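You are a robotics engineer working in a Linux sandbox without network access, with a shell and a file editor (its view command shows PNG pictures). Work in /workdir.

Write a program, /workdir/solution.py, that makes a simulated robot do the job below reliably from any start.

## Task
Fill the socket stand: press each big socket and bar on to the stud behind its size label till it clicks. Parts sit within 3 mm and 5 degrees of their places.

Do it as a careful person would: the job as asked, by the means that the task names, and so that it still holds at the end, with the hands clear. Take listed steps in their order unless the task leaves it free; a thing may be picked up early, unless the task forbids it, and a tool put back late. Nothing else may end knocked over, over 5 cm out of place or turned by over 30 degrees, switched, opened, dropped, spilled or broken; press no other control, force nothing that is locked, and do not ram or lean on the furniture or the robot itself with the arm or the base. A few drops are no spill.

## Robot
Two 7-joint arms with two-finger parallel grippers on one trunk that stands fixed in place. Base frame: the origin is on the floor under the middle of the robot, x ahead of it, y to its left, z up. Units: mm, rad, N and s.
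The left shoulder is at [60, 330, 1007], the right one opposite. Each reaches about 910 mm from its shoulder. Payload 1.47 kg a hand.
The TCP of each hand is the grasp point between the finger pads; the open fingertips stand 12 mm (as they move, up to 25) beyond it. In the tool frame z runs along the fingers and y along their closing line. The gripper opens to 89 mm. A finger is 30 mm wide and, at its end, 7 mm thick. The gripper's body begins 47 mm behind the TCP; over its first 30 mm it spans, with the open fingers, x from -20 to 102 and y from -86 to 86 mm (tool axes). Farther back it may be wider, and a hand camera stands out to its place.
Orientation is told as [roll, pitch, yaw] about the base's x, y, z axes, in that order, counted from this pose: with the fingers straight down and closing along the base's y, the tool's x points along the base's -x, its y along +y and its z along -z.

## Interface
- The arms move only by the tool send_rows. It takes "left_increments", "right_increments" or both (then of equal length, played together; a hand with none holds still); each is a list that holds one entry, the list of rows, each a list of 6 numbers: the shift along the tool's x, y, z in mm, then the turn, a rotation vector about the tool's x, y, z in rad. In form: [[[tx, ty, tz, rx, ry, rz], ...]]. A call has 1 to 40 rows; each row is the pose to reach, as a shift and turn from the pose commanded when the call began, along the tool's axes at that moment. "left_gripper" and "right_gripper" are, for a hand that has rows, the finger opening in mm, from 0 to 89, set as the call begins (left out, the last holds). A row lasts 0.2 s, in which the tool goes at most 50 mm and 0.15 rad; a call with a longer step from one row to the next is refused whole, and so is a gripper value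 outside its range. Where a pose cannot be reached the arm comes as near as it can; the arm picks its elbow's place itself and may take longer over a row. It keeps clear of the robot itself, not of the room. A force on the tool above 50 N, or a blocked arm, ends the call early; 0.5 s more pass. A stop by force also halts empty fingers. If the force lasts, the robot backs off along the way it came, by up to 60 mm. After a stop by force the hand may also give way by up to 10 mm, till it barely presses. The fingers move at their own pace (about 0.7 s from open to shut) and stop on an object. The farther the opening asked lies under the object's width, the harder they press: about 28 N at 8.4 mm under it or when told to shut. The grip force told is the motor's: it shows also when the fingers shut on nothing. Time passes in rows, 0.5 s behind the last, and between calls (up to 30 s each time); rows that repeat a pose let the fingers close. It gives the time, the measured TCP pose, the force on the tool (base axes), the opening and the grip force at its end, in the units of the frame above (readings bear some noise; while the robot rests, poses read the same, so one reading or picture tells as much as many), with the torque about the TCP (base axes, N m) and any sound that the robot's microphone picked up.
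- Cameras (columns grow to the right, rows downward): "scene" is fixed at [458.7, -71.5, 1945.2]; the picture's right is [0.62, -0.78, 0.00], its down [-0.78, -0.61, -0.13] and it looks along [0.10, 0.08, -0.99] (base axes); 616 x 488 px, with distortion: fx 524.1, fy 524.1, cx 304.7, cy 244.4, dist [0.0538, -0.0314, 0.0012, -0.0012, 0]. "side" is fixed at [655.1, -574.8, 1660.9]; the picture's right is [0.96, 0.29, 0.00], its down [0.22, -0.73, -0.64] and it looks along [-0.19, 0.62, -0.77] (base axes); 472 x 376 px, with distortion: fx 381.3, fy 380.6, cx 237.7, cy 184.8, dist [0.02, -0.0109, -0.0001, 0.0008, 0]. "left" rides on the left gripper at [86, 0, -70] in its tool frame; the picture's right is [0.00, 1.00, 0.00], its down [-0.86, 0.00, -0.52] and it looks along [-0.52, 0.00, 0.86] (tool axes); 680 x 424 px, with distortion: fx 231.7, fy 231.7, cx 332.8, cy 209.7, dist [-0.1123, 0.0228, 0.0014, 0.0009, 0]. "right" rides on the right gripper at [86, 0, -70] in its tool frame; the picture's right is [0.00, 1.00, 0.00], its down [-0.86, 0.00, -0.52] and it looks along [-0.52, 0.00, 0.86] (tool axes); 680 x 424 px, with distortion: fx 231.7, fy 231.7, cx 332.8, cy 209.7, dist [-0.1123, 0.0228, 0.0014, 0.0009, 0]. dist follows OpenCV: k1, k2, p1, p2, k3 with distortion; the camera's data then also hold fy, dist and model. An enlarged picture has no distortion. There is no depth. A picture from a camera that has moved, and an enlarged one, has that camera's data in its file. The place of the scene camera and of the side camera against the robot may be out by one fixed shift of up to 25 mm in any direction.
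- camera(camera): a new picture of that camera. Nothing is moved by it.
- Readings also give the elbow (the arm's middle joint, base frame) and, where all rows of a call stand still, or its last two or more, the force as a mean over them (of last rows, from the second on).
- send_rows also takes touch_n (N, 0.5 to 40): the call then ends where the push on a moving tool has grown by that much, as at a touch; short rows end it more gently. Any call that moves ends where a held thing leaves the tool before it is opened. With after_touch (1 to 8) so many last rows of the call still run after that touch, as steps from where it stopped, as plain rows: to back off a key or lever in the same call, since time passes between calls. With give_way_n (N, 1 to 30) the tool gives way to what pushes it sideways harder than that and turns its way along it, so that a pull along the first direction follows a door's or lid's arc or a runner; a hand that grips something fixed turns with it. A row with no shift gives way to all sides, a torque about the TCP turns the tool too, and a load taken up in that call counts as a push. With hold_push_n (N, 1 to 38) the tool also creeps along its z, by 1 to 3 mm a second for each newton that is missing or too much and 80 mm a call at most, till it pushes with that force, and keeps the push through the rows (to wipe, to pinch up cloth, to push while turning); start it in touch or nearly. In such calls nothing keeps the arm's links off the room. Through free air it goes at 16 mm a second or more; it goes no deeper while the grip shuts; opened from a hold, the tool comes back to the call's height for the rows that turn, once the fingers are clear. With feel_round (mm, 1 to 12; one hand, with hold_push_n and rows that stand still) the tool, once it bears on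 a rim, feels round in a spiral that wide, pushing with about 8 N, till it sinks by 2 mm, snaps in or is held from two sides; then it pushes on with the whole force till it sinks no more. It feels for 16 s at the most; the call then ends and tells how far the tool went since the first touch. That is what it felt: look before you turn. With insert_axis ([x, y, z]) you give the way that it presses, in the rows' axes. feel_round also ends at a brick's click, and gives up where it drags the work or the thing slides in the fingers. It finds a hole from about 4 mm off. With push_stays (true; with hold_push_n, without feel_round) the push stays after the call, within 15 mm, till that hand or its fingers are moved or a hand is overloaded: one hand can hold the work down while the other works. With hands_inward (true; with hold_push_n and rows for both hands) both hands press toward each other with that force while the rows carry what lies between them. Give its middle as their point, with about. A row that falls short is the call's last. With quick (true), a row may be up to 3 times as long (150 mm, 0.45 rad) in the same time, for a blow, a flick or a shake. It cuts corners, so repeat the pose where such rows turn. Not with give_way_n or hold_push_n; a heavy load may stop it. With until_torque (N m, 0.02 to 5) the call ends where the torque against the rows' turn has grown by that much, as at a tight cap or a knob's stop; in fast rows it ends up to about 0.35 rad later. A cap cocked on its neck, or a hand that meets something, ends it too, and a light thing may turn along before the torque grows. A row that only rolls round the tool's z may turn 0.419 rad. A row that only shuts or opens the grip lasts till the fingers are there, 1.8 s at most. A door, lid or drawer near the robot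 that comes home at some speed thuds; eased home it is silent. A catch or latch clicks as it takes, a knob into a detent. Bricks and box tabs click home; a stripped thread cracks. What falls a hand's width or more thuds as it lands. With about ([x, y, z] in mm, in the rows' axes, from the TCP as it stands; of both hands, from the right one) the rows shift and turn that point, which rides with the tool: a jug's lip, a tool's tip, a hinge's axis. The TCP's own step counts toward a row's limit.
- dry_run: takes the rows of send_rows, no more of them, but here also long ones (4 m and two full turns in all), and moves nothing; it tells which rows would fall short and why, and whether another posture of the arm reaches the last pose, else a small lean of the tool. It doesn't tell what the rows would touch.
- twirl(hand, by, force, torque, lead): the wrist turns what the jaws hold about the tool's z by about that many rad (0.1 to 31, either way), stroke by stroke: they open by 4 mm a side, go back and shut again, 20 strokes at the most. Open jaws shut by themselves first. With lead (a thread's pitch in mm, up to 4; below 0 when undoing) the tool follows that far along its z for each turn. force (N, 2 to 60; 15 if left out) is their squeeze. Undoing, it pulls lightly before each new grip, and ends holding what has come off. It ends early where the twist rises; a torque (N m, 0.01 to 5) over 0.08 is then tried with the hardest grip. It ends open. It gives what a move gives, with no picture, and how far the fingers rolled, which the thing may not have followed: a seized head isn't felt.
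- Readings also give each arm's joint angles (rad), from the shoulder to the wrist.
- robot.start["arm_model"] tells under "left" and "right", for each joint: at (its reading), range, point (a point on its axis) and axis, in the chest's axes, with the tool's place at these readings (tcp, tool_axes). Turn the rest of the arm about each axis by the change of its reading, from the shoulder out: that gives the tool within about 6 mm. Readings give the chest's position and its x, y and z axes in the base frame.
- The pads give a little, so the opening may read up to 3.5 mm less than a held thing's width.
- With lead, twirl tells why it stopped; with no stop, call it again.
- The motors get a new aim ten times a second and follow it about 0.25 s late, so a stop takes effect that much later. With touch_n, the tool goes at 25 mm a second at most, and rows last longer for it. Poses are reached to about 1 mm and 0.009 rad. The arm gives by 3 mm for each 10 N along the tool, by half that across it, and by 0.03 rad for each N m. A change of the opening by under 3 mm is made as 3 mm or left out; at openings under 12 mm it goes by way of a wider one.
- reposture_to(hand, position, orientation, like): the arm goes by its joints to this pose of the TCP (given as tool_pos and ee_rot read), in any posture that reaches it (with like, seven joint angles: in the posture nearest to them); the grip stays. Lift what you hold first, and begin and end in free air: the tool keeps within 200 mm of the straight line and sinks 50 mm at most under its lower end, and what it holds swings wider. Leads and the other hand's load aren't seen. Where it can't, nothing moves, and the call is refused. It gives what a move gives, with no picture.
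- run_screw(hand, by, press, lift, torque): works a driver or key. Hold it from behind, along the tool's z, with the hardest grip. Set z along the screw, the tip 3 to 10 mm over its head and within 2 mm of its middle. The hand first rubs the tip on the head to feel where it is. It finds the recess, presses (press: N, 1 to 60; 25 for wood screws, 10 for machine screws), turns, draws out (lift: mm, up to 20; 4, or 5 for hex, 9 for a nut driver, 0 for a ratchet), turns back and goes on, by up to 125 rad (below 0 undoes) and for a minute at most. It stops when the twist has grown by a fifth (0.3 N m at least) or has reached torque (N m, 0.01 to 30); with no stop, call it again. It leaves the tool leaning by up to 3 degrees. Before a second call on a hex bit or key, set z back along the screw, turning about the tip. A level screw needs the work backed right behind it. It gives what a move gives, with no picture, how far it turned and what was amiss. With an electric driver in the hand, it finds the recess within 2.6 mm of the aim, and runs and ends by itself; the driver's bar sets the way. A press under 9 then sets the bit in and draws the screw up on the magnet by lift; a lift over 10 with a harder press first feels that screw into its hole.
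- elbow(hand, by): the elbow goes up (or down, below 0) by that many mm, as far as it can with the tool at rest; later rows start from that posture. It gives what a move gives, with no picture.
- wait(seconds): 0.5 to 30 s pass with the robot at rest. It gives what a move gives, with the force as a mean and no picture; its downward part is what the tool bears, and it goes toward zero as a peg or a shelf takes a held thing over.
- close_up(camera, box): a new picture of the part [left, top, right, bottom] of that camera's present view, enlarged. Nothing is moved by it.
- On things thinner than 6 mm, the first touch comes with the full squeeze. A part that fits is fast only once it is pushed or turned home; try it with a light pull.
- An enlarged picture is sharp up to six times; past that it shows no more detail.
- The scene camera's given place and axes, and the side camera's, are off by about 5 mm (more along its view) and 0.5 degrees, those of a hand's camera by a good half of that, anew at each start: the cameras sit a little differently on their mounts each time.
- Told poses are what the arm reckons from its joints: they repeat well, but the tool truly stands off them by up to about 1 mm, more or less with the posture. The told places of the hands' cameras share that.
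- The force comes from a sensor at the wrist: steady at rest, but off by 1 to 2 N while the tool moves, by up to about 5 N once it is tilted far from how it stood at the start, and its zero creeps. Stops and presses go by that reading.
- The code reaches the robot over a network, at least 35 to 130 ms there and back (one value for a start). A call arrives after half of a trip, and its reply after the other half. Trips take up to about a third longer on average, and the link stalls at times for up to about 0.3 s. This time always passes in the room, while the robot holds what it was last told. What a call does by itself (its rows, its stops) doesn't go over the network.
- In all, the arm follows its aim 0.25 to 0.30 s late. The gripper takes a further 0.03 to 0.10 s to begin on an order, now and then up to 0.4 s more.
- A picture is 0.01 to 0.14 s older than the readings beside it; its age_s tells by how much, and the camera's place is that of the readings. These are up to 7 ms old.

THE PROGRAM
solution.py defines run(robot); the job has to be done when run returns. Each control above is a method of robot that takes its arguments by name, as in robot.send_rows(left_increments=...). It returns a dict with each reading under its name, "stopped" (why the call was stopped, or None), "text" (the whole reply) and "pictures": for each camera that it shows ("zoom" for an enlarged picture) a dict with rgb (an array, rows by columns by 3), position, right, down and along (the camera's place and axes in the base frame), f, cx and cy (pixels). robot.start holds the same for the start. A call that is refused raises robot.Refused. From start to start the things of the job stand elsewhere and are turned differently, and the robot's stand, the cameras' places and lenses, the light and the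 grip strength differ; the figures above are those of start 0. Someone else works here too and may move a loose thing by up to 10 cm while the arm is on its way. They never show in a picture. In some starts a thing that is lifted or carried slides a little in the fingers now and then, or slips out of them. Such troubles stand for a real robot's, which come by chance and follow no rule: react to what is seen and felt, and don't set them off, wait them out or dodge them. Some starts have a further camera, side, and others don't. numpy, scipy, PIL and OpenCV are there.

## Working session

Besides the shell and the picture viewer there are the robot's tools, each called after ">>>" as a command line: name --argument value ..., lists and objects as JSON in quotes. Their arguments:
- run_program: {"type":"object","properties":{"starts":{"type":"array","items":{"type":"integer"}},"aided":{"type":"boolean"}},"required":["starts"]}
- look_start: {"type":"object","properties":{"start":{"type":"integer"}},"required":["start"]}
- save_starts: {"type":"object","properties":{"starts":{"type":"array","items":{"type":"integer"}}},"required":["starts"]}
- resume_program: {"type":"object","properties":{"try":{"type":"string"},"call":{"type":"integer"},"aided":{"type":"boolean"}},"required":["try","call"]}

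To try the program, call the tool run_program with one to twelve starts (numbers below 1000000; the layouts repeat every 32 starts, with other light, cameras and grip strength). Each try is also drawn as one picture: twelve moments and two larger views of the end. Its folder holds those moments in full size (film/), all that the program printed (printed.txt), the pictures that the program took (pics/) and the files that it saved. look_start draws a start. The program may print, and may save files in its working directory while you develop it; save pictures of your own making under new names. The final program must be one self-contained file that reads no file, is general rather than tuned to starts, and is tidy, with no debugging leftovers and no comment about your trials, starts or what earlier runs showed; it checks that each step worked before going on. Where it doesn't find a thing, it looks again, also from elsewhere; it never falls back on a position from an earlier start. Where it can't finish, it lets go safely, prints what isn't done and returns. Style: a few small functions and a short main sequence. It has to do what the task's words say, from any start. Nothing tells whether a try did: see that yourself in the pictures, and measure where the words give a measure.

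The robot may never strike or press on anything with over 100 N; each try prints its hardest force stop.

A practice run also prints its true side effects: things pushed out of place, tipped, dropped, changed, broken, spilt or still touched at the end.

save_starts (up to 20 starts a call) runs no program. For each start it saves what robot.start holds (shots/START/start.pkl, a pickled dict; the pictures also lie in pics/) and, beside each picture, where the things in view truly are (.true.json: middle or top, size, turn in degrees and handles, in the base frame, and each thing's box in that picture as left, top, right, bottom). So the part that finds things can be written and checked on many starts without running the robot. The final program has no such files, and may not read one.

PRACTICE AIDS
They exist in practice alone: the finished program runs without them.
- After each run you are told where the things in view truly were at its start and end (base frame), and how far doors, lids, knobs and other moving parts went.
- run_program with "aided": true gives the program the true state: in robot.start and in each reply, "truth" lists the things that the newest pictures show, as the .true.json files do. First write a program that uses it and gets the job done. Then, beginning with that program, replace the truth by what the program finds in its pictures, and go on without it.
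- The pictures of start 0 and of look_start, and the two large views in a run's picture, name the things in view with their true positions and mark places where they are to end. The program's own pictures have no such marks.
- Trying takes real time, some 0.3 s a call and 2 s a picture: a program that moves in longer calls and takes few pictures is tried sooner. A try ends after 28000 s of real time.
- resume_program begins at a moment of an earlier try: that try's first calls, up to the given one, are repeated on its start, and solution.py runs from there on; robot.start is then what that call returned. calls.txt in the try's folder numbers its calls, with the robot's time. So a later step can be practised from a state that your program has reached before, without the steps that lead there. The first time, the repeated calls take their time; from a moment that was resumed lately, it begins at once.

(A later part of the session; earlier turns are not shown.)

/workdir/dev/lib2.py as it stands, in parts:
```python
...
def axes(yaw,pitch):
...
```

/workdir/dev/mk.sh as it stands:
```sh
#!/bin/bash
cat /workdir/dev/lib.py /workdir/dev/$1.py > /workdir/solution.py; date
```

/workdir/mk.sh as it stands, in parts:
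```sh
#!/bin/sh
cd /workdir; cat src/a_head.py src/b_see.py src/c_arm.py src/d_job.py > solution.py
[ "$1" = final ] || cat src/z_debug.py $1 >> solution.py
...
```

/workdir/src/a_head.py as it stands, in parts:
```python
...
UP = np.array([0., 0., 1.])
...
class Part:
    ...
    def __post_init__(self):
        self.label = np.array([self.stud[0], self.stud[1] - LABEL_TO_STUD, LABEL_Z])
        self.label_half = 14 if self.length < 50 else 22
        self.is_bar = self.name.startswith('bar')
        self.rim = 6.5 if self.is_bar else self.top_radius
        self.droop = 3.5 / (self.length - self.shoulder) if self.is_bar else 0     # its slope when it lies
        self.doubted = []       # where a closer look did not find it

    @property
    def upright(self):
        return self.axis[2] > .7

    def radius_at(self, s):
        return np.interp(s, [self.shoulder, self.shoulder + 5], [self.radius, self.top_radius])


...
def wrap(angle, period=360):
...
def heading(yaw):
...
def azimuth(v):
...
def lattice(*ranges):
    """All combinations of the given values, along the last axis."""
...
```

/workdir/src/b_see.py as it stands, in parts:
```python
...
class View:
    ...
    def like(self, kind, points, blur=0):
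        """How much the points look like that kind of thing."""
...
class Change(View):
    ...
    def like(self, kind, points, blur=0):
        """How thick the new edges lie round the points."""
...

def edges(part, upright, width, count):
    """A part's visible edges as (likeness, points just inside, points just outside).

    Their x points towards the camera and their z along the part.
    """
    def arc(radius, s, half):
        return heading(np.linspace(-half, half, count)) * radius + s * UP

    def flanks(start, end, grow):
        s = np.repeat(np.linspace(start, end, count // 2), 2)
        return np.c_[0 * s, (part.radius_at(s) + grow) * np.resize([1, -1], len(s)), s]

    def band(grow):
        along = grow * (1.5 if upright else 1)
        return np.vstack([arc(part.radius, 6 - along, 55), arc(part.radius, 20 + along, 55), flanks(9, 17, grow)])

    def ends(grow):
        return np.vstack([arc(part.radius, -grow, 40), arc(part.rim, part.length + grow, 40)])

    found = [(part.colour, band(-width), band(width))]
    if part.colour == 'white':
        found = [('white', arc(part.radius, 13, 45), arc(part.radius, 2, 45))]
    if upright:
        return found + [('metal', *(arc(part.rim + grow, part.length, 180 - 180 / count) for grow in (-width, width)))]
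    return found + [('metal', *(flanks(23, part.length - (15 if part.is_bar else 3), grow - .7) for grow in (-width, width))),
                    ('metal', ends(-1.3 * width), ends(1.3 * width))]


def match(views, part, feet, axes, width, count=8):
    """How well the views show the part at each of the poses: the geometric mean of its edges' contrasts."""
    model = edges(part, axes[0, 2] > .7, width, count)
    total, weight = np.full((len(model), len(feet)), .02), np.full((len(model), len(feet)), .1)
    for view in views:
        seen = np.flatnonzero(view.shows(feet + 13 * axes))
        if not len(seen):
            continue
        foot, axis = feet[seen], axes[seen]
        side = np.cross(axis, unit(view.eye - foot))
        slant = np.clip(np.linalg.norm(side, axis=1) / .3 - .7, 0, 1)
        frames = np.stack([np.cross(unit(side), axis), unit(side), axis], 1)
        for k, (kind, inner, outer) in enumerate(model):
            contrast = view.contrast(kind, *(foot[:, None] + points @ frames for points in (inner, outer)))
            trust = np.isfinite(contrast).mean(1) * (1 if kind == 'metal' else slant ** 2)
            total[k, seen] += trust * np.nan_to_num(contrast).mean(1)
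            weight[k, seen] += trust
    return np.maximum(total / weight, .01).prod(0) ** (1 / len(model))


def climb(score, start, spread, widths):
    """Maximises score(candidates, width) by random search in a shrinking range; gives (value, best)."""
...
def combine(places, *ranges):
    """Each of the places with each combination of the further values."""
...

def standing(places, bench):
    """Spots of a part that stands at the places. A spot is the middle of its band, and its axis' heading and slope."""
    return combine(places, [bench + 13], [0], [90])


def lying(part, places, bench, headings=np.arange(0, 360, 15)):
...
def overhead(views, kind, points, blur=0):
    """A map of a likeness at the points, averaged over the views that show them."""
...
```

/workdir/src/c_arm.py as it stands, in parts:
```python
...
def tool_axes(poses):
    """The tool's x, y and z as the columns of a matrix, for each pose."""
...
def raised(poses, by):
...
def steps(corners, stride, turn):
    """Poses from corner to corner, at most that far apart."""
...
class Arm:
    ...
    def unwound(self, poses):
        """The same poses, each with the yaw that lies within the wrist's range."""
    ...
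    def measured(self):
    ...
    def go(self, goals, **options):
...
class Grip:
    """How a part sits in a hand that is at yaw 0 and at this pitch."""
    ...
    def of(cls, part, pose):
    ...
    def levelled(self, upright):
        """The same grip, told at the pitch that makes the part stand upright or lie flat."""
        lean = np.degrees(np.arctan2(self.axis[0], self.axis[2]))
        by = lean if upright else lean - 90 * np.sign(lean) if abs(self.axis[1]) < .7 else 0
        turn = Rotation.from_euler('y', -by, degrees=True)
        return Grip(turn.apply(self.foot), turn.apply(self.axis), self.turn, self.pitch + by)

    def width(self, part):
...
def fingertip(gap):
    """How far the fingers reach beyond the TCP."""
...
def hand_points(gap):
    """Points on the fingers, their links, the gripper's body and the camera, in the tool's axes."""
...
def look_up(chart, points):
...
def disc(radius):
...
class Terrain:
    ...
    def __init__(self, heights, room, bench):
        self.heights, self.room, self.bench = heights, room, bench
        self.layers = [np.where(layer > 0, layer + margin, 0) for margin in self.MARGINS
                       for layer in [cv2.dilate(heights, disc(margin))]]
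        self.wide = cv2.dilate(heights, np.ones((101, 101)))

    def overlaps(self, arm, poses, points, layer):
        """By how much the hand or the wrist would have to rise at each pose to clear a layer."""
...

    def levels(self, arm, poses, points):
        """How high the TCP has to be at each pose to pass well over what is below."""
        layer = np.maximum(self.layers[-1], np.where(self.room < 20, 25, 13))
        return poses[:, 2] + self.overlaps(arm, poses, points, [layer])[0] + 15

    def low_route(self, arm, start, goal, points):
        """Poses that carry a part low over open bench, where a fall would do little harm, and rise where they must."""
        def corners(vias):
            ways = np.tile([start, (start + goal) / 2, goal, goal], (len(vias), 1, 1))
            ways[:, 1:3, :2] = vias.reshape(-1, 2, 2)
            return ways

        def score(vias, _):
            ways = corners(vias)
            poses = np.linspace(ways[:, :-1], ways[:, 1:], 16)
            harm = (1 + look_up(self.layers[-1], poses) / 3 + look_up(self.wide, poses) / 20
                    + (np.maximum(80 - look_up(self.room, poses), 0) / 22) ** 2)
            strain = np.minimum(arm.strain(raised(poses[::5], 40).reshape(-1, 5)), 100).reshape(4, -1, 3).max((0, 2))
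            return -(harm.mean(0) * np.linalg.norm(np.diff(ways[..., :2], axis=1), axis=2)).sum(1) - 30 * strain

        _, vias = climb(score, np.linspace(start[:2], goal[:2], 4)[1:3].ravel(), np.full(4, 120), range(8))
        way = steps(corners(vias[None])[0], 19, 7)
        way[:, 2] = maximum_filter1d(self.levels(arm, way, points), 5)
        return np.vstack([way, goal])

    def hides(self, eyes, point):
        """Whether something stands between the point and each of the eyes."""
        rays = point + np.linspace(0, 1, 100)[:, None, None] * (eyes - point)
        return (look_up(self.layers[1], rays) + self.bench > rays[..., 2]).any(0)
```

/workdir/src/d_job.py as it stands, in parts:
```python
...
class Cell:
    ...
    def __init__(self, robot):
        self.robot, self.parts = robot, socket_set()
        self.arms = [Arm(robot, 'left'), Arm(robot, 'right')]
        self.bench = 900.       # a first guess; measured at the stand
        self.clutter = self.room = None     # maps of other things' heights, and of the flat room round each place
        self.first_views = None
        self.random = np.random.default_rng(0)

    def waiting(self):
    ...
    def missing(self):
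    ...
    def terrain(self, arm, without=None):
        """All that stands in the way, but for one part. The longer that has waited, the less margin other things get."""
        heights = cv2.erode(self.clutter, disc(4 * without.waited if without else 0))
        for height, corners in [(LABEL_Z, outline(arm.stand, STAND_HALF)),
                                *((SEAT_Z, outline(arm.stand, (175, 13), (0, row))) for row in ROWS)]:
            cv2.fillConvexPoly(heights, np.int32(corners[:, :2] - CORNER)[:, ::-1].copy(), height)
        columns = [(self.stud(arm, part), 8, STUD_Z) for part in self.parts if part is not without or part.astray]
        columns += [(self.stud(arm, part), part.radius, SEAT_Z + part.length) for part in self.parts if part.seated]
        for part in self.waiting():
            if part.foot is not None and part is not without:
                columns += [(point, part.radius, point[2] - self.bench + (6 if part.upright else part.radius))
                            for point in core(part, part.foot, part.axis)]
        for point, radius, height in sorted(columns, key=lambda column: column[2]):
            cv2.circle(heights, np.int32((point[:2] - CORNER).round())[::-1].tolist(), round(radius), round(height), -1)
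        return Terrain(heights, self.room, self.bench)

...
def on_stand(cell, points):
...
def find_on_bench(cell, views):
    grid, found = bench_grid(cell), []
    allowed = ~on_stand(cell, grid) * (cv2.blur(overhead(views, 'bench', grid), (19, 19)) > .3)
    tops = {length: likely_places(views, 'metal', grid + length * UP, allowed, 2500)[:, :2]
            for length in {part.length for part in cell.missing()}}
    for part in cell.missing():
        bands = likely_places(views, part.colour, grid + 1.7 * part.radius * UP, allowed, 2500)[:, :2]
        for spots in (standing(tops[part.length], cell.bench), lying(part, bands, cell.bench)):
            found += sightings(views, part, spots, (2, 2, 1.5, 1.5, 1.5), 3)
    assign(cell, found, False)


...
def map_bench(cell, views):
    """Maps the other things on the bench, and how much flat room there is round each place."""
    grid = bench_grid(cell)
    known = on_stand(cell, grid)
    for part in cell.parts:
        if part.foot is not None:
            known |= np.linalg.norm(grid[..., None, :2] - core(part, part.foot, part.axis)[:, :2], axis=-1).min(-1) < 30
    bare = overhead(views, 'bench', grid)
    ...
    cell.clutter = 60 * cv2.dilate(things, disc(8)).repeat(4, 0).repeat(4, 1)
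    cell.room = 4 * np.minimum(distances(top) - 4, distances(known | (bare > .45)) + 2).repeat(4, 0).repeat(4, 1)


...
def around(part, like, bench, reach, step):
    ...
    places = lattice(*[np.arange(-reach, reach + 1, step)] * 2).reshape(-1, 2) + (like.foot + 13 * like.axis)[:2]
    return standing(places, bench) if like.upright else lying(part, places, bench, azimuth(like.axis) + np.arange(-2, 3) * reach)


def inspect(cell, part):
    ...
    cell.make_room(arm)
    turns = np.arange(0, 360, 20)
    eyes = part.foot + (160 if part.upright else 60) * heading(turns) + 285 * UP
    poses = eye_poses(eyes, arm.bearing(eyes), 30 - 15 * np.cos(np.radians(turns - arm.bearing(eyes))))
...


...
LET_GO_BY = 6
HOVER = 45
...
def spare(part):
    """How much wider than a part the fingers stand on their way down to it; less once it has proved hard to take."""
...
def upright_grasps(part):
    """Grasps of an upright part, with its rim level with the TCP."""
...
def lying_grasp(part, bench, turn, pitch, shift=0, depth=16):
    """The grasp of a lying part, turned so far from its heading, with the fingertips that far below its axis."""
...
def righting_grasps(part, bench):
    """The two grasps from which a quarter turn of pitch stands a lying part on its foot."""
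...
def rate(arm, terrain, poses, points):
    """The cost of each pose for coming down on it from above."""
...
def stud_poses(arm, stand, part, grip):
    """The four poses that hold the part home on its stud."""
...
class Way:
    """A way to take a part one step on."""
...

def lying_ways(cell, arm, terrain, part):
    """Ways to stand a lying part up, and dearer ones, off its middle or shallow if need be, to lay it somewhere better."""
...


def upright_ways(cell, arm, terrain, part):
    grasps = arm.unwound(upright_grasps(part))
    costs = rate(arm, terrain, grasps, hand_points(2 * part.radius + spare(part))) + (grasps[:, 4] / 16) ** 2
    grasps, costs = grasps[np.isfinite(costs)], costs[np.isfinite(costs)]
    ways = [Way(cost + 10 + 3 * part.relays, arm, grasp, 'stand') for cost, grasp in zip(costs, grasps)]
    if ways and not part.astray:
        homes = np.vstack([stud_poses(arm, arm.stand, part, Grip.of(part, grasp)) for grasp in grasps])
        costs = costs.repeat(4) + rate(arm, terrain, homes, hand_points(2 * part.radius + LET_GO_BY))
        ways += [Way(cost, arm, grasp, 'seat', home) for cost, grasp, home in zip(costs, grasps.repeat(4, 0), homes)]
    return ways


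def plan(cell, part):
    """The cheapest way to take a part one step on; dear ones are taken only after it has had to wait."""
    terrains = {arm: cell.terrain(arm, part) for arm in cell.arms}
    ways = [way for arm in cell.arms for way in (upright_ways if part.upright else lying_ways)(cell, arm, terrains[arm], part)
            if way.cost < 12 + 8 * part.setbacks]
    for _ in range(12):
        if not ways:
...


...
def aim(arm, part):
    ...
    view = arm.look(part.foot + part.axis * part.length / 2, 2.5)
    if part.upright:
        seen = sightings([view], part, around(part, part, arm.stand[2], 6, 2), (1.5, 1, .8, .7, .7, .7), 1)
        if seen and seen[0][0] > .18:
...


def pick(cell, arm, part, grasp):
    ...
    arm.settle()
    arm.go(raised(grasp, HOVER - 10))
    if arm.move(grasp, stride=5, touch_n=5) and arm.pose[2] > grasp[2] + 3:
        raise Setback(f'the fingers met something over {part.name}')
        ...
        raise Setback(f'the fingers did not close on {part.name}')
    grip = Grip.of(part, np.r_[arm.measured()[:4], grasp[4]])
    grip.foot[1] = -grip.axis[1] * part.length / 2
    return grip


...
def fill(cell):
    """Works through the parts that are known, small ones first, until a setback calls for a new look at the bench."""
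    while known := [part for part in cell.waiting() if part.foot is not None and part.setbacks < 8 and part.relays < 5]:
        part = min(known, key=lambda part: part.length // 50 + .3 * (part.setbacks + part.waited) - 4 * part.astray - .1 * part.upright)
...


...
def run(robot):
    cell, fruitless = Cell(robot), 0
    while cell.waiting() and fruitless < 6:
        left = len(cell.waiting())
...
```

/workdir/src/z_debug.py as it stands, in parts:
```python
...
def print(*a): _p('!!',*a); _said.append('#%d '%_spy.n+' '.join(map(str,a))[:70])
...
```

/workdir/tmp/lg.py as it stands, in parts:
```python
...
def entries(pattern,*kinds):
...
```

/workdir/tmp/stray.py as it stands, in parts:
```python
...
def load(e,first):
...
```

View /workdir/tmp/m.png

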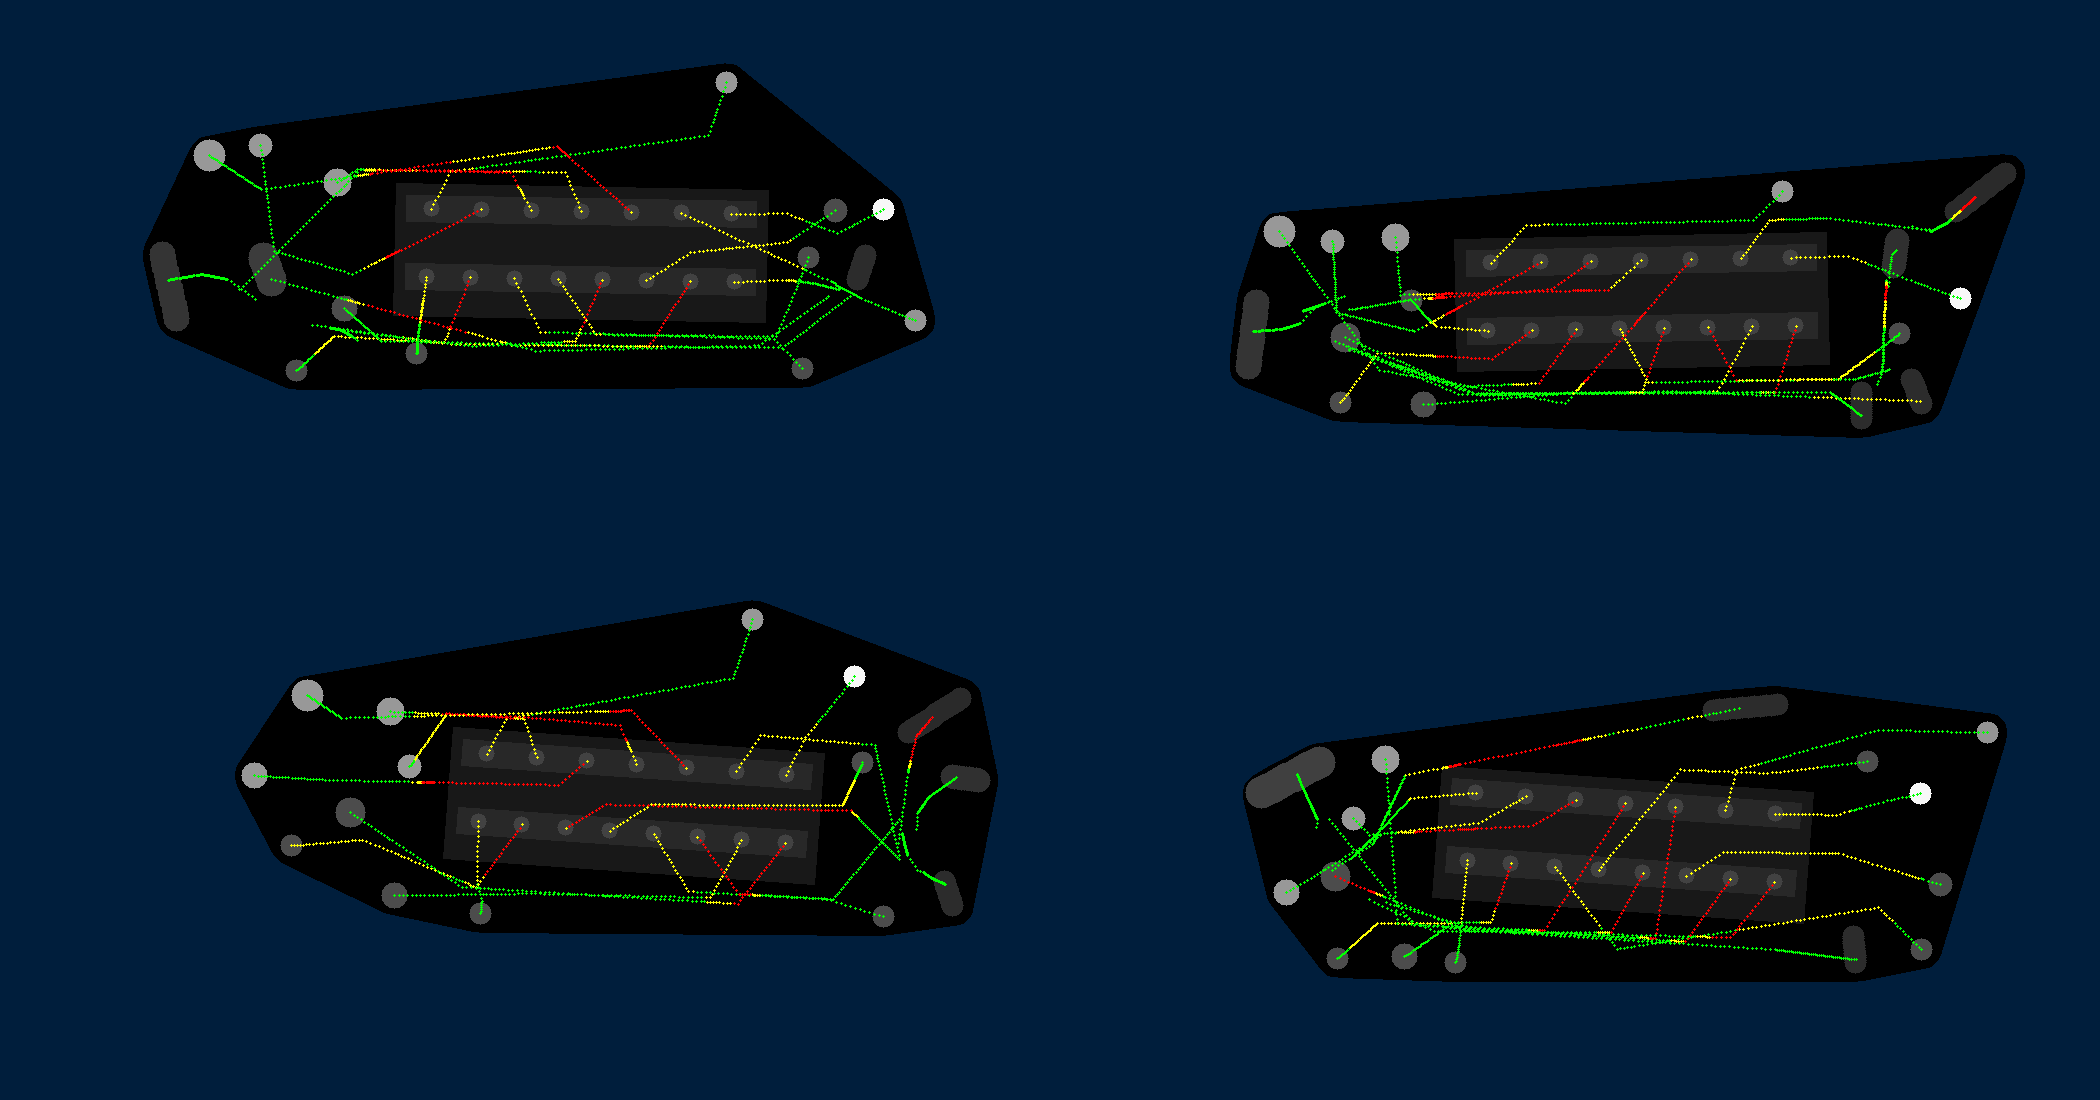

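```bash
cd /workdir; python3 - <<'E'
s=open('src/c_arm.py').read()
a=s.index('    def levels(');b=s.index('    def hides(')
s=s[:a]+'''    def levels(self, arm, poses, points):
        """How high the TCP has to be at each pose to pass well over what is below."""
        return poses[:, 2] + self.overlaps(arm, poses, points, [self.ceiling])[0] + 15

    def low_route(self, arm, start, goal, points):
        """Poses that carry a part low over open bench, where a fall would do little harm, and rise where they must."""
        def corners(vias):
            ways = np.tile([start, (start + goal) / 2, goal, goal], (len(vias), 1, 1))
            ways[:, 1:3, :2] = vias.reshape(-1, 2, 2)
            return ways

        def score(vias, _):
            ways = corners(vias)
            poses = np.linspace(ways[:, :-1], ways[:, 1:], 16)
            levels = self.levels(arm, poses.reshape(-1, 5), points).reshape(poses.shape[:3])
            harm = (1 + look_up(self.layers[-1], poses) / 4 + (np.maximum(80 - look_up(self.room, poses), 0) / 22) ** 2
                    + maximum_filter1d(levels - levels.min(1, keepdims=True), 5, axis=0) / 4)
            strain = np.minimum(arm.strain(raised(poses[::5], 40).reshape(-1, 5)), 100).reshape(4, -1, 3).max((0, 2))
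            return -(harm.mean(0) * np.linalg.norm(np.diff(ways[..., :2], axis=1), axis=2)).sum(1) - 30 * strain

        _, vias = climb(score, np.linspace(start[:2], goal[:2], 4)[1:3].ravel(), np.full(4, 120), range(8))
        way = steps(corners(vias[None])[0], 19, 7)
        way[:, 2] = maximum_filter1d(self.levels(arm, way, points), 5)
        return np.vstack([way, goal])

'''+s[b:]
s=s.replace('''        self.wide = cv2.dilate(heights, np.ones((101, 101)))
''','''        self.wide = cv2.dilate(heights, np.ones((101, 101)))
        self.ceiling = np.maximum(self.layers[3], np.where(room < 20, 25, 13))
''')
open('src/c_arm.py','w').write(s)
E
time python3 tmp/routes.py 20 21 22 23 24 25 10 17
```

```text
short 64 len 469  over stand 97 mm  top over stand 56 (>70: 3%)  top 57  near edge 174 mm  area 4657
tall 56 len 484  over stand 99 mm  top over stand 61 (>70: 18%)  top 61  near edge 150 mm  area 5729
other 33 len 501  over stand 0 mm  top over stand 0 (>70: 0%)  top 43  near edge 191 mm  area 0
real	3m59.775s
user	3m38.304s
sys	0m10.635s
```

View /workdir/tmp/m.png

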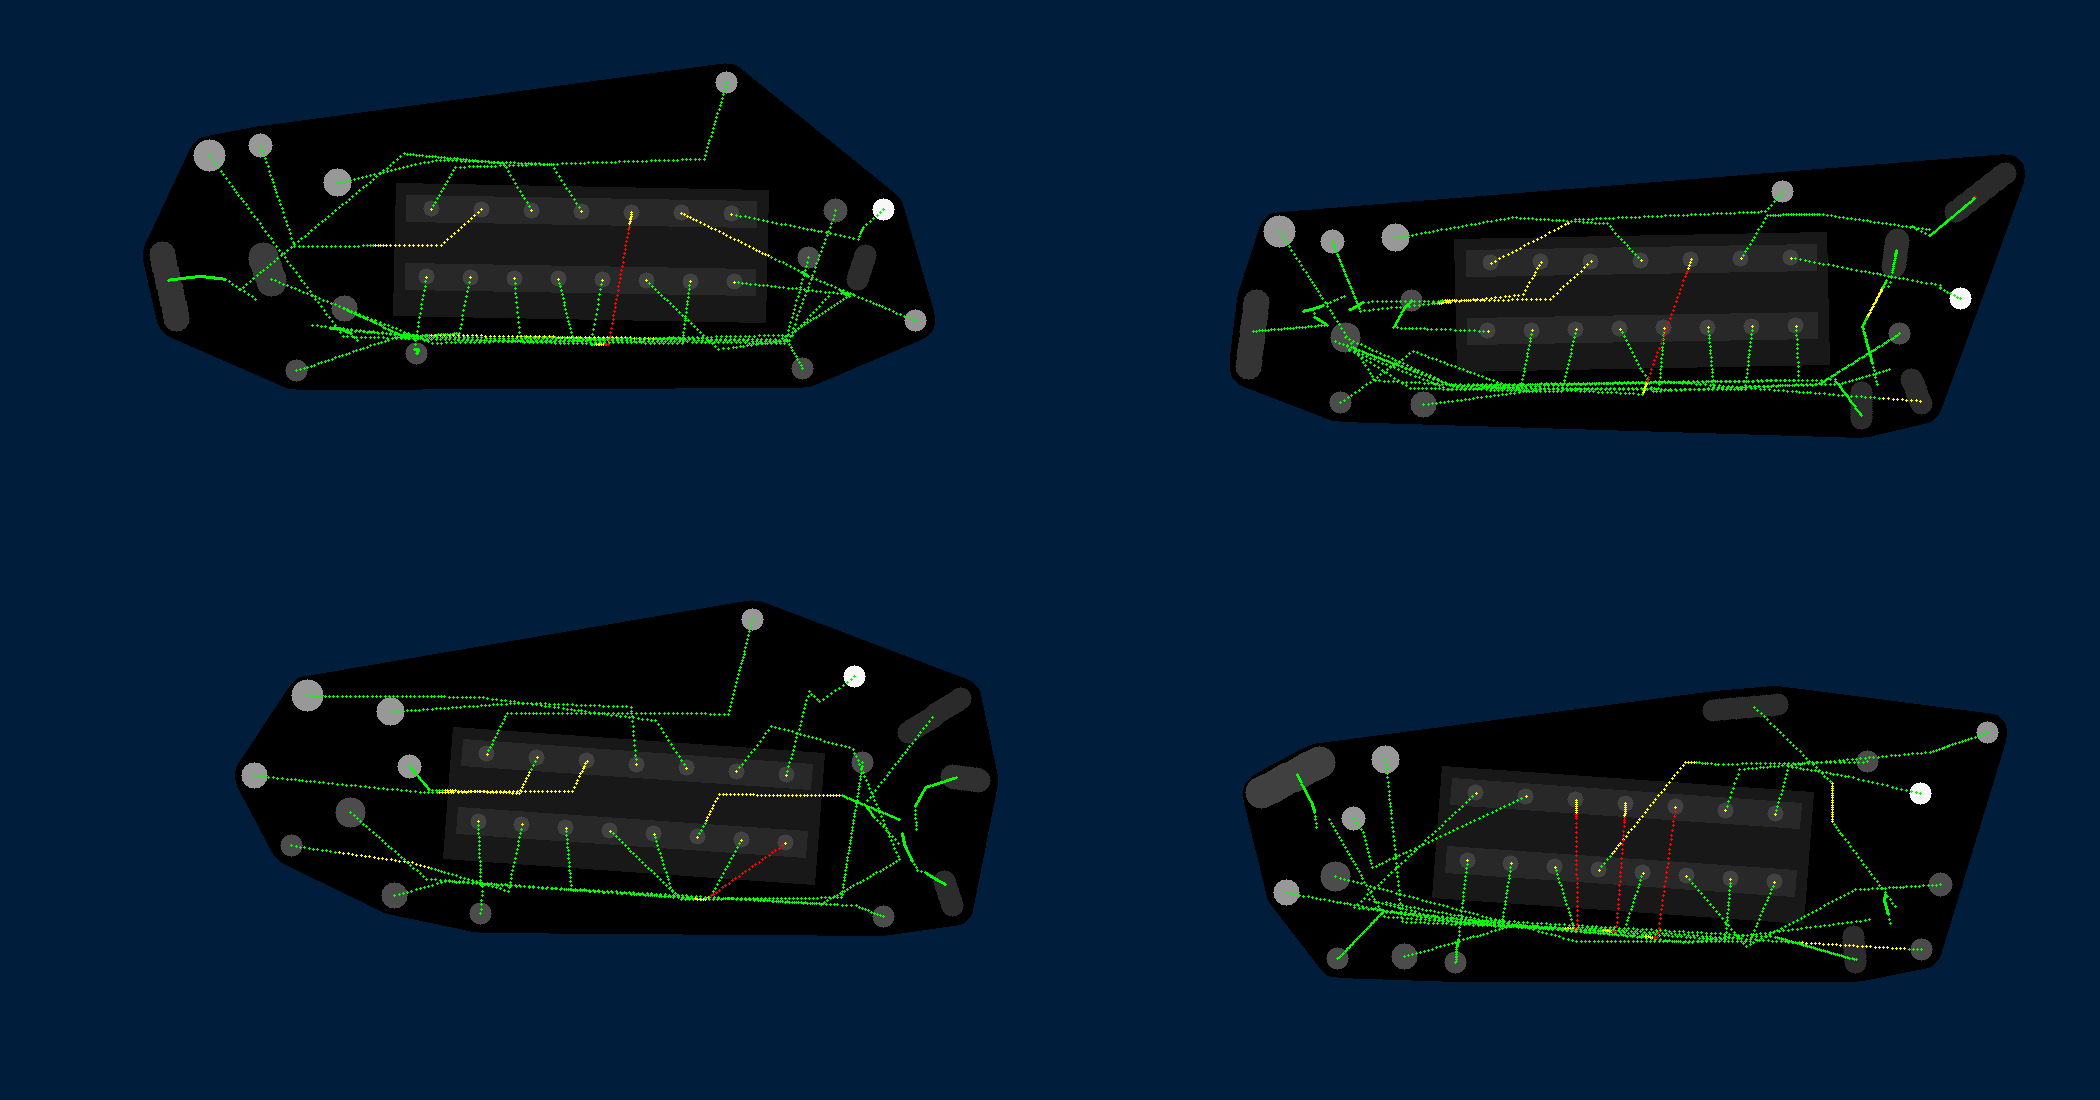

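```bash
cd /workdir; cp -r src src_v021; python3 - <<'E'
def sub(s,a,b,n=1):
    assert s.count(a)==n,(a,s.count(a)); return s.replace(a,b)
s=open('src/a_head.py').read()
s=sub(s,'''        self.doubted = []       # where a closer look did not find it
''','''        self.doubted = []       # where a closer look did not find it
        self.fumbled = []       # grasps that did not get hold of it
''')
s=sub(s,'''    def radius_at(''','''    @property
    def on_end(self):
        return abs(self.axis[2]) > .7

    def radius_at(''')
open('src/a_head.py','w').write(s)

s=open('src/b_see.py').read()
s=sub(s,'def edges(part, upright, width, count):','def edges(part, rise, width, count):')
s=sub(s,'''    Their x points towards the camera and their z along the part.
''','''    Their x points towards the camera and their z along the part, which rises by that much of its length.
''')
s=sub(s,"along = grow * (1.5 if upright else 1)","along = grow * (1.5 if abs(rise) > .7 else 1)")
s=sub(s,'''    if upright:
        return found + [('metal', *(arc(part.rim + grow, part.length, 180 - 180 / count) for grow in (-width, width)))]
''','''    if abs(rise) > .7:
        radius, s = (part.rim, part.length) if rise > 0 else (part.radius, 0)
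        return found + [('metal', *(arc(radius + grow, s, 180 - 180 / count) for grow in (-width, width)))]
''')
s=sub(s,"edges(part, axes[0, 2] > .7, width, count)","edges(part, axes[0, 2], width, count)")
s=sub(s,'''def standing(places, bench):
    """Spots of a part that stands at the places. A spot is the middle of its band, and its axis' heading and slope."""
    return combine(places, [bench + 13], [0], [90])
''','''def standing(part, places, bench, upright):
    """Spots of a part on its foot or its head. A spot is the middle of its band, and its axis' heading and slope."""
    return combine(places, [bench + (13 if upright else part.length - 13)], [0], [90 if upright else -90])
''')
open('src/b_see.py','w').write(s)

s=open('src/c_arm.py').read()
s=sub(s,'''        by = lean if upright else lean - 90 * np.sign(lean) if abs(self.axis[1]) < .7 else 0
''','''        by = lean if upright else wrap(self.pitch + lean + 75, 180) + 15 - self.pitch if abs(self.axis[1]) < .7 else 0
''')
s=sub(s,'''        way[:, 2] = maximum_filter1d(self.levels(arm, way, points), 5)
''','''        way[:, 2] = maximum_filter1d(np.r_[self.levels(arm, way[:-1], points), goal[2]], 5)
''')
open('src/c_arm.py','w').write(s)

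s=open('src/d_job.py').read()
s=sub(s,'''        self.first_views = None
''','''        self.first_views = self.ground = None   # the first pictures, and where they showed nothing but bench and parts
''')
s=sub(s,"(6 if part.upright else part.radius)","(6 if part.on_end else part.radius)")
s=sub(s,'''    allowed = ~on_stand(cell, grid) * (cv2.blur(overhead(views, 'bench', grid), (19, 19)) > .3)
''','''    allowed = ~on_stand(cell, grid) & (cv2.blur(overhead(views, 'bench', grid), (19, 19)) > .3)
    if cell.ground is not None:
        allowed &= cell.ground
''')
s=sub(s,'''        for spots in (standing(tops[part.length], cell.bench), lying(part, bands, cell.bench)):
''','''        for spots in (*(standing(part, tops[part.length], cell.bench, up) for up in (True, False)), lying(part, bands, cell.bench)):
''')
s=sub(s,'''    cell.room = 4 * np''','''    if cell.ground is None and not cell.missing():
        cell.ground = cv2.erode(cv2.morphologyEx(np.uint8(known | (bare > .45)), cv2.MORPH_CLOSE, disc(4)), disc(2)) > 0
    cell.room = 4 * np''')
s=sub(s,'''    return standing(places, bench) if like.upright else lying(part, places, bench, azimuth(like.axis) + np.arange(-2, 3) * reach)
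''','''    if like.on_end:
        return standing(part, places, bench, like.upright)
    return lying(part, places, bench, azimuth(like.axis) + np.arange(-2, 3) * reach)
''')
s=sub(s,"(160 if part.upright else 60)","(160 if part.on_end else 60)")
s=sub(s,'''    if part.upright:
        seen = sightings''','''    if part.on_end:
        seen = sightings''')
a=s.index('def lying_ways(');b=s.index('def upright_ways(')
s=s[:a]+'''def poor_hold(part, grasps):
    """A cost for pads that would cover little of a lying part's axis."""
    line = (part.foot + np.arange(3, part.length - 2)[:, None] * part.axis - grasps[:, None, :3]) @ tool_axes(grasps)
    tip = fingertip(Grip.of(part, grasps[0]).width(part))
    covered = ((np.abs(line[..., 0]) < 13) & (line[..., 2] < tip - 2) & (line[..., 2] > -10)).sum(1)
    return np.where(covered < 8, np.inf, np.maximum(18 - covered, 0) / 2)


def rated(arm, terrain, part, grasps, costs, step):
    """The grasps as ways to that step, at these costs and what it takes to get the open fingers there."""
    grasps = arm.unwound(grasps)
    costs = costs + rate(arm, terrain, grasps, hand_points(Grip.of(part, grasps[0]).width(part) + spare(part)))
    for failed in part.fumbled:
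        apart = np.linalg.norm(grasps[:, :3] - failed[:3] + (tool_axes(grasps) - tool_axes(failed)) @ (0, 0, 20), axis=1)
        costs += 8 * np.maximum(1 - apart / 30 - np.abs(wrap(grasps[:, 3] - failed[3], 180)) / 60, 0)
    return [Way(cost, arm, grasp, step) for cost, grasp in zip(costs, grasps) if np.isfinite(cost)]


def lying_ways(cell, arm, terrain, part):
    """Ways to stand a lying part up, and dearer ones, off its middle or shallow if need be, to lay it somewhere better."""
    ways = [] if part.astray else rated(arm, terrain, part, righting_grasps(part, cell.bench), 0, 'stand')
    for turn in range(0, 360, 90 if part.length < 80 else 180):
        play = 9 if turn % 180 else part.length / 2.2 - 5
        options = lattice(range(-30, 61, 15), np.linspace(-play, play, 7), (16, 8, 5)).reshape(-1, 3)
        grasps = np.array([lying_grasp(part, cell.bench, turn, *option) for option in options])
        costs = 7 + 3 * part.relays + turn % 180 / 30 + np.abs(options - (0, 0, 16)) @ (1 / 30, 1 / 6, 1 / 4)
        ways += rated(arm, terrain, part, grasps, costs + poor_hold(part, grasps), 'lay')
    return ways


def overturned_ways(cell, arm, terrain, part):
    """Ways to lay down a part that stands on its head: those that would stand it there, played backwards."""
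    flat = replace(part, foot=(cell.bench + part.radius) * UP, axis=heading(0.))
    grips = [Grip.of(flat, grasp).levelled(True) for grasp in righting_grasps(flat, cell.bench)]
    grasps = [grip.poses(part.foot + part.length * part.axis, range(0, 360, 10)) for grip in grips]
    return rated(arm, terrain, part, np.vstack(grasps), 0, 'lay')


'''+s[b:]
a=s.index('def upright_ways(');b=s.index('def plan(')
s=s[:a]+'''def upright_ways(cell, arm, terrain, part):
    """Ways to take an upright part to its stud, and dearer ones to stand it somewhere better."""
    grasps = upright_grasps(part)
    picks = rated(arm, terrain, part, grasps, (grasps[:, 4] / 16) ** 2, 'stand')
    ways = [replace(way, cost=way.cost + 10 + 3 * part.relays) for way in picks]
    if picks and not part.astray:
        homes = np.array([stud_poses(arm, arm.stand, part, Grip.of(part, way.grasp)) for way in picks])
        costs = rate(arm, terrain, homes.reshape(-1, 5), hand_points(2 * part.radius + LET_GO_BY)).reshape(-1, 4)
        ways += [Way(way.cost + costs[k, j], arm, way.grasp, 'seat', homes[k, j]) for k, way in enumerate(picks) for j in range(4)]
    return ways


'''+s[b:]
s=sub(s,'''    ways = [way for arm in cell.arms for way in (upright_ways if part.upright else lying_ways)(cell, arm, terrains[arm], part)
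            if way.cost < 12 + 8 * part.setbacks]
''','''    ways_for = upright_ways if part.upright else overturned_ways if part.on_end else lying_ways
    ways = [way for arm in cell.arms for way in ways_for(cell, arm, terrains[arm], part) if way.cost < 12 + 8 * part.setbacks]
''')
s=sub(s,'''    arm.go(raised(grasp, HOVER - 10))
''','''    part.fumbled.append(grasp)
    arm.go(raised(grasp, HOVER - 10))
''')
s=sub(s,'''    grip = Grip.of(part, np.r_[arm.measured()[:4], grasp[4]])
''','''    part.fumbled.clear()
    grip = Grip.of(part, np.r_[arm.measured()[:4], grasp[4]])
''')
s=sub(s,"part.setbacks < 8 and part.relays < 5","part.setbacks < 12 and part.relays < 6")
s=sub(s,"fruitless < 6","fruitless < 10")
open('src/d_job.py','w').write(s)
E
cat > tmp/prep2.py <<'E'
import sys; sys.path.insert(0,'tmp'); from stray import *
CASES=['021_start20:152:12','021_start20:685:22','021_start20:912:17 deep','021_start20:1047:24 deep','021_start21:289:22','021_start21:455:22','021_start21:952:13 deep','021_start23:334:14','021_start23:2397:bar 125','021_start25:654:19','021_start25:1372:bar 75','021_start24:1115:24 deep','021_start20:249:14','021_start23:1469:13 deep','021_start23:2177:bar 75','021_start25:155:13']
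for i,cs in enumerate(CASES):
    if i%2!=int(sys.argv[1]): continue
    run,n,name=cs.split(':'); es=list(entries(run,'survey')); e=[e for e in es if e['n']==int(n)][0]
    c,views=load(es[0],None); off.find_on_bench(c,views); off.map_bench(c,views); ground=c.ground; miss0=[p.name for p in c.missing()]
    c,views=load(e,None); c.ground=ground; off.find_on_bench(c,views)
    k=dict(case=cs,name=name,e=e,first=dict(es[0],views=es[0]['views'][:18]),found=[(p.foot,p.axis) for p in c.parts]); e['views']=e['views'][:18]
    pickle.dump(k,open('tmp/cs/%02d.pkl'%(i+18),'wb'))
    for p in c.waiting():
        t=e['truth'][p.name]
        if p.name==name or p.foot is None or np.linalg.norm(p.foot+p.axis*p.length/2-t['centre'])>5 or abs(np.degrees(np.arccos(p.axis[2]))-t['tilt'])>20: print(i+18,cs,miss0,p.name,None if p.foot is None else (p.foot+p.axis*p.length/2,p.axis),t['centre'],t['tilt'],flush=True)
E
python3 tmp/prep2.py 0 > tmp/p0.out & python3 tmp/prep2.py 1 > tmp/p1.out; wait; sort -n tmp/p0.out tmp/p1.out
```

```text
18 021_start20:152:12 [] 12 None [574.0, 129.0, 950.0] 3
19 021_start20:685:22 [] 19 None [416.0, -346.0, 13.0] 90
19 021_start20:685:22 [] 22 None [566.0, -135.0, 948.0] 5
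20 021_start20:912:17 deep [] 17 deep None [706.0, 127.0, 933.0] 53
20 021_start20:912:17 deep [] 19 None [416.0, -346.0, 13.0] 90
21 021_start20:1047:24 deep [] 19 None [416.0, -346.0, 13.0] 90
21 021_start20:1047:24 deep [] 24 deep None [638.0, -32.0, 968.0] 0
22 021_start21:289:22 [] 22 None [415.0, -133.0, 919.0] 180
23 021_start21:455:22 [] 22 (array([ 681.6, -199.8,  918.6]), array([ 0.,  0., -1.])) [682.0, -199.0, 919.0] 180
24 021_start21:952:13 deep [] 13 deep None [589.0, 161.0, 968.0] 4
25 021_start23:334:14 [] 12 None [275.0, 383.0, 11.0] 90
25 021_start23:334:14 [] 14 None [592.0, -9.0, 936.0] 52
26 021_start23:2397:bar 125 [] 12 None [275.0, 383.0, 11.0] 90
26 021_start23:2397:bar 125 [] 19 None [293.0, -110.0, 19.0] 0
26 021_start23:2397:bar 125 [] bar 125 None [587.0, -126.0, 984.0] 0
26 021_start23:2397:bar 125 [] bar 75 None [629.0, -300.0, 10.0] 94
27 021_start25:654:19 [] 19 (array([ 450.8, -116.6,  918. ]), array([ 0.,  0., -1.])) [450.0, -117.0, 919.0] 180
28 021_start25:1372:bar 75 [] bar 75 None [597.0, -72.0, 959.0] 0
29 021_start24:1115:24 deep [] 24 deep None [542.0, 55.0, 935.0] 90
30 021_start20:249:14 [] 14 None [537.0, 10.0, 922.0] 90
31 021_start23:1469:13 deep [] 12 None [275.0, 383.0, 11.0] 90
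31 021_start23:1469:13 deep [] 13 deep (array([ 749.3, -189.1,  909.7]), array([0.8, 0.5, 0. ])) [749.0, -191.0, 911.0] 90
31 021_start23:1469:13 deep [] 19 None [293.0, -110.0, 19.0] 0
32 021_start23:2177:bar 75 [] 12 None [275.0, 383.0, 11.0] 90
32 021_start23:2177:bar 75 [] 19 None [293.0, -110.0, 19.0] 0
32 021_start23:2177:bar 75 [] bar 75 None [629.0, -300.0, 10.0] 94
33 021_start25:155:13 [] 13 None [519.0, 88.0, 949.0] 8
```

```bash
cd /workdir && ls && ls src tmp && wc -l src/* && cat mk.sh
```

```text
__pycache__
dev
mk.sh
pics
runs
shots
solution.py
src
src_v015
src_v018
src_v021
start0
tmp
src:
a_head.py
b_see.py
c_arm.py
d_job.py
z_debug.py

tmp:
a.png
b.png
b75.py
blk.py
cal.py
cases.pkl
cases.py
ch.py
chg.py
cl.py
close.pkl
crop.py
cs
dbgplan.py
diffs.py
ev.sh
exp1.py
exp_drop.py
exp_elbow.py
glob2.py
glob3.py
glob_.py
hand.py
hand2.py
hv.py
lg.py
list_strays.py
m.png
m0.png
m1.png
o1
o2
off.py
p0.out
p1.out
p1.txt
p2.txt
plan32.out
plan32.py
prep.py
prep2.py
rank.py
rescue_plan.py
routes.py
s.py
s2.py
s3.py
sl.py
slips.out
slips.py
st.py
st2.py
stray.py
sv.py
sv2.py
v1.py
v2.py
v3.py
v4.py
v5.py
v6.py
v7.py
v8.py
where.py
yaw.py
  119 src/a_head.py
  296 src/b_see.py
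  322 src/c_arm.py
  614 src/d_job.py
  111 src/z_debug.py
 1462 total
#!/bin/sh
cd /workdir; cat src/a_head.py src/b_see.py src/c_arm.py src/d_job.py > solution.py
[ "$1" = final ] || cat src/z_debug.py $1 >> solution.py
python3 -m py_compile solution.py && wc -l solution.py
```

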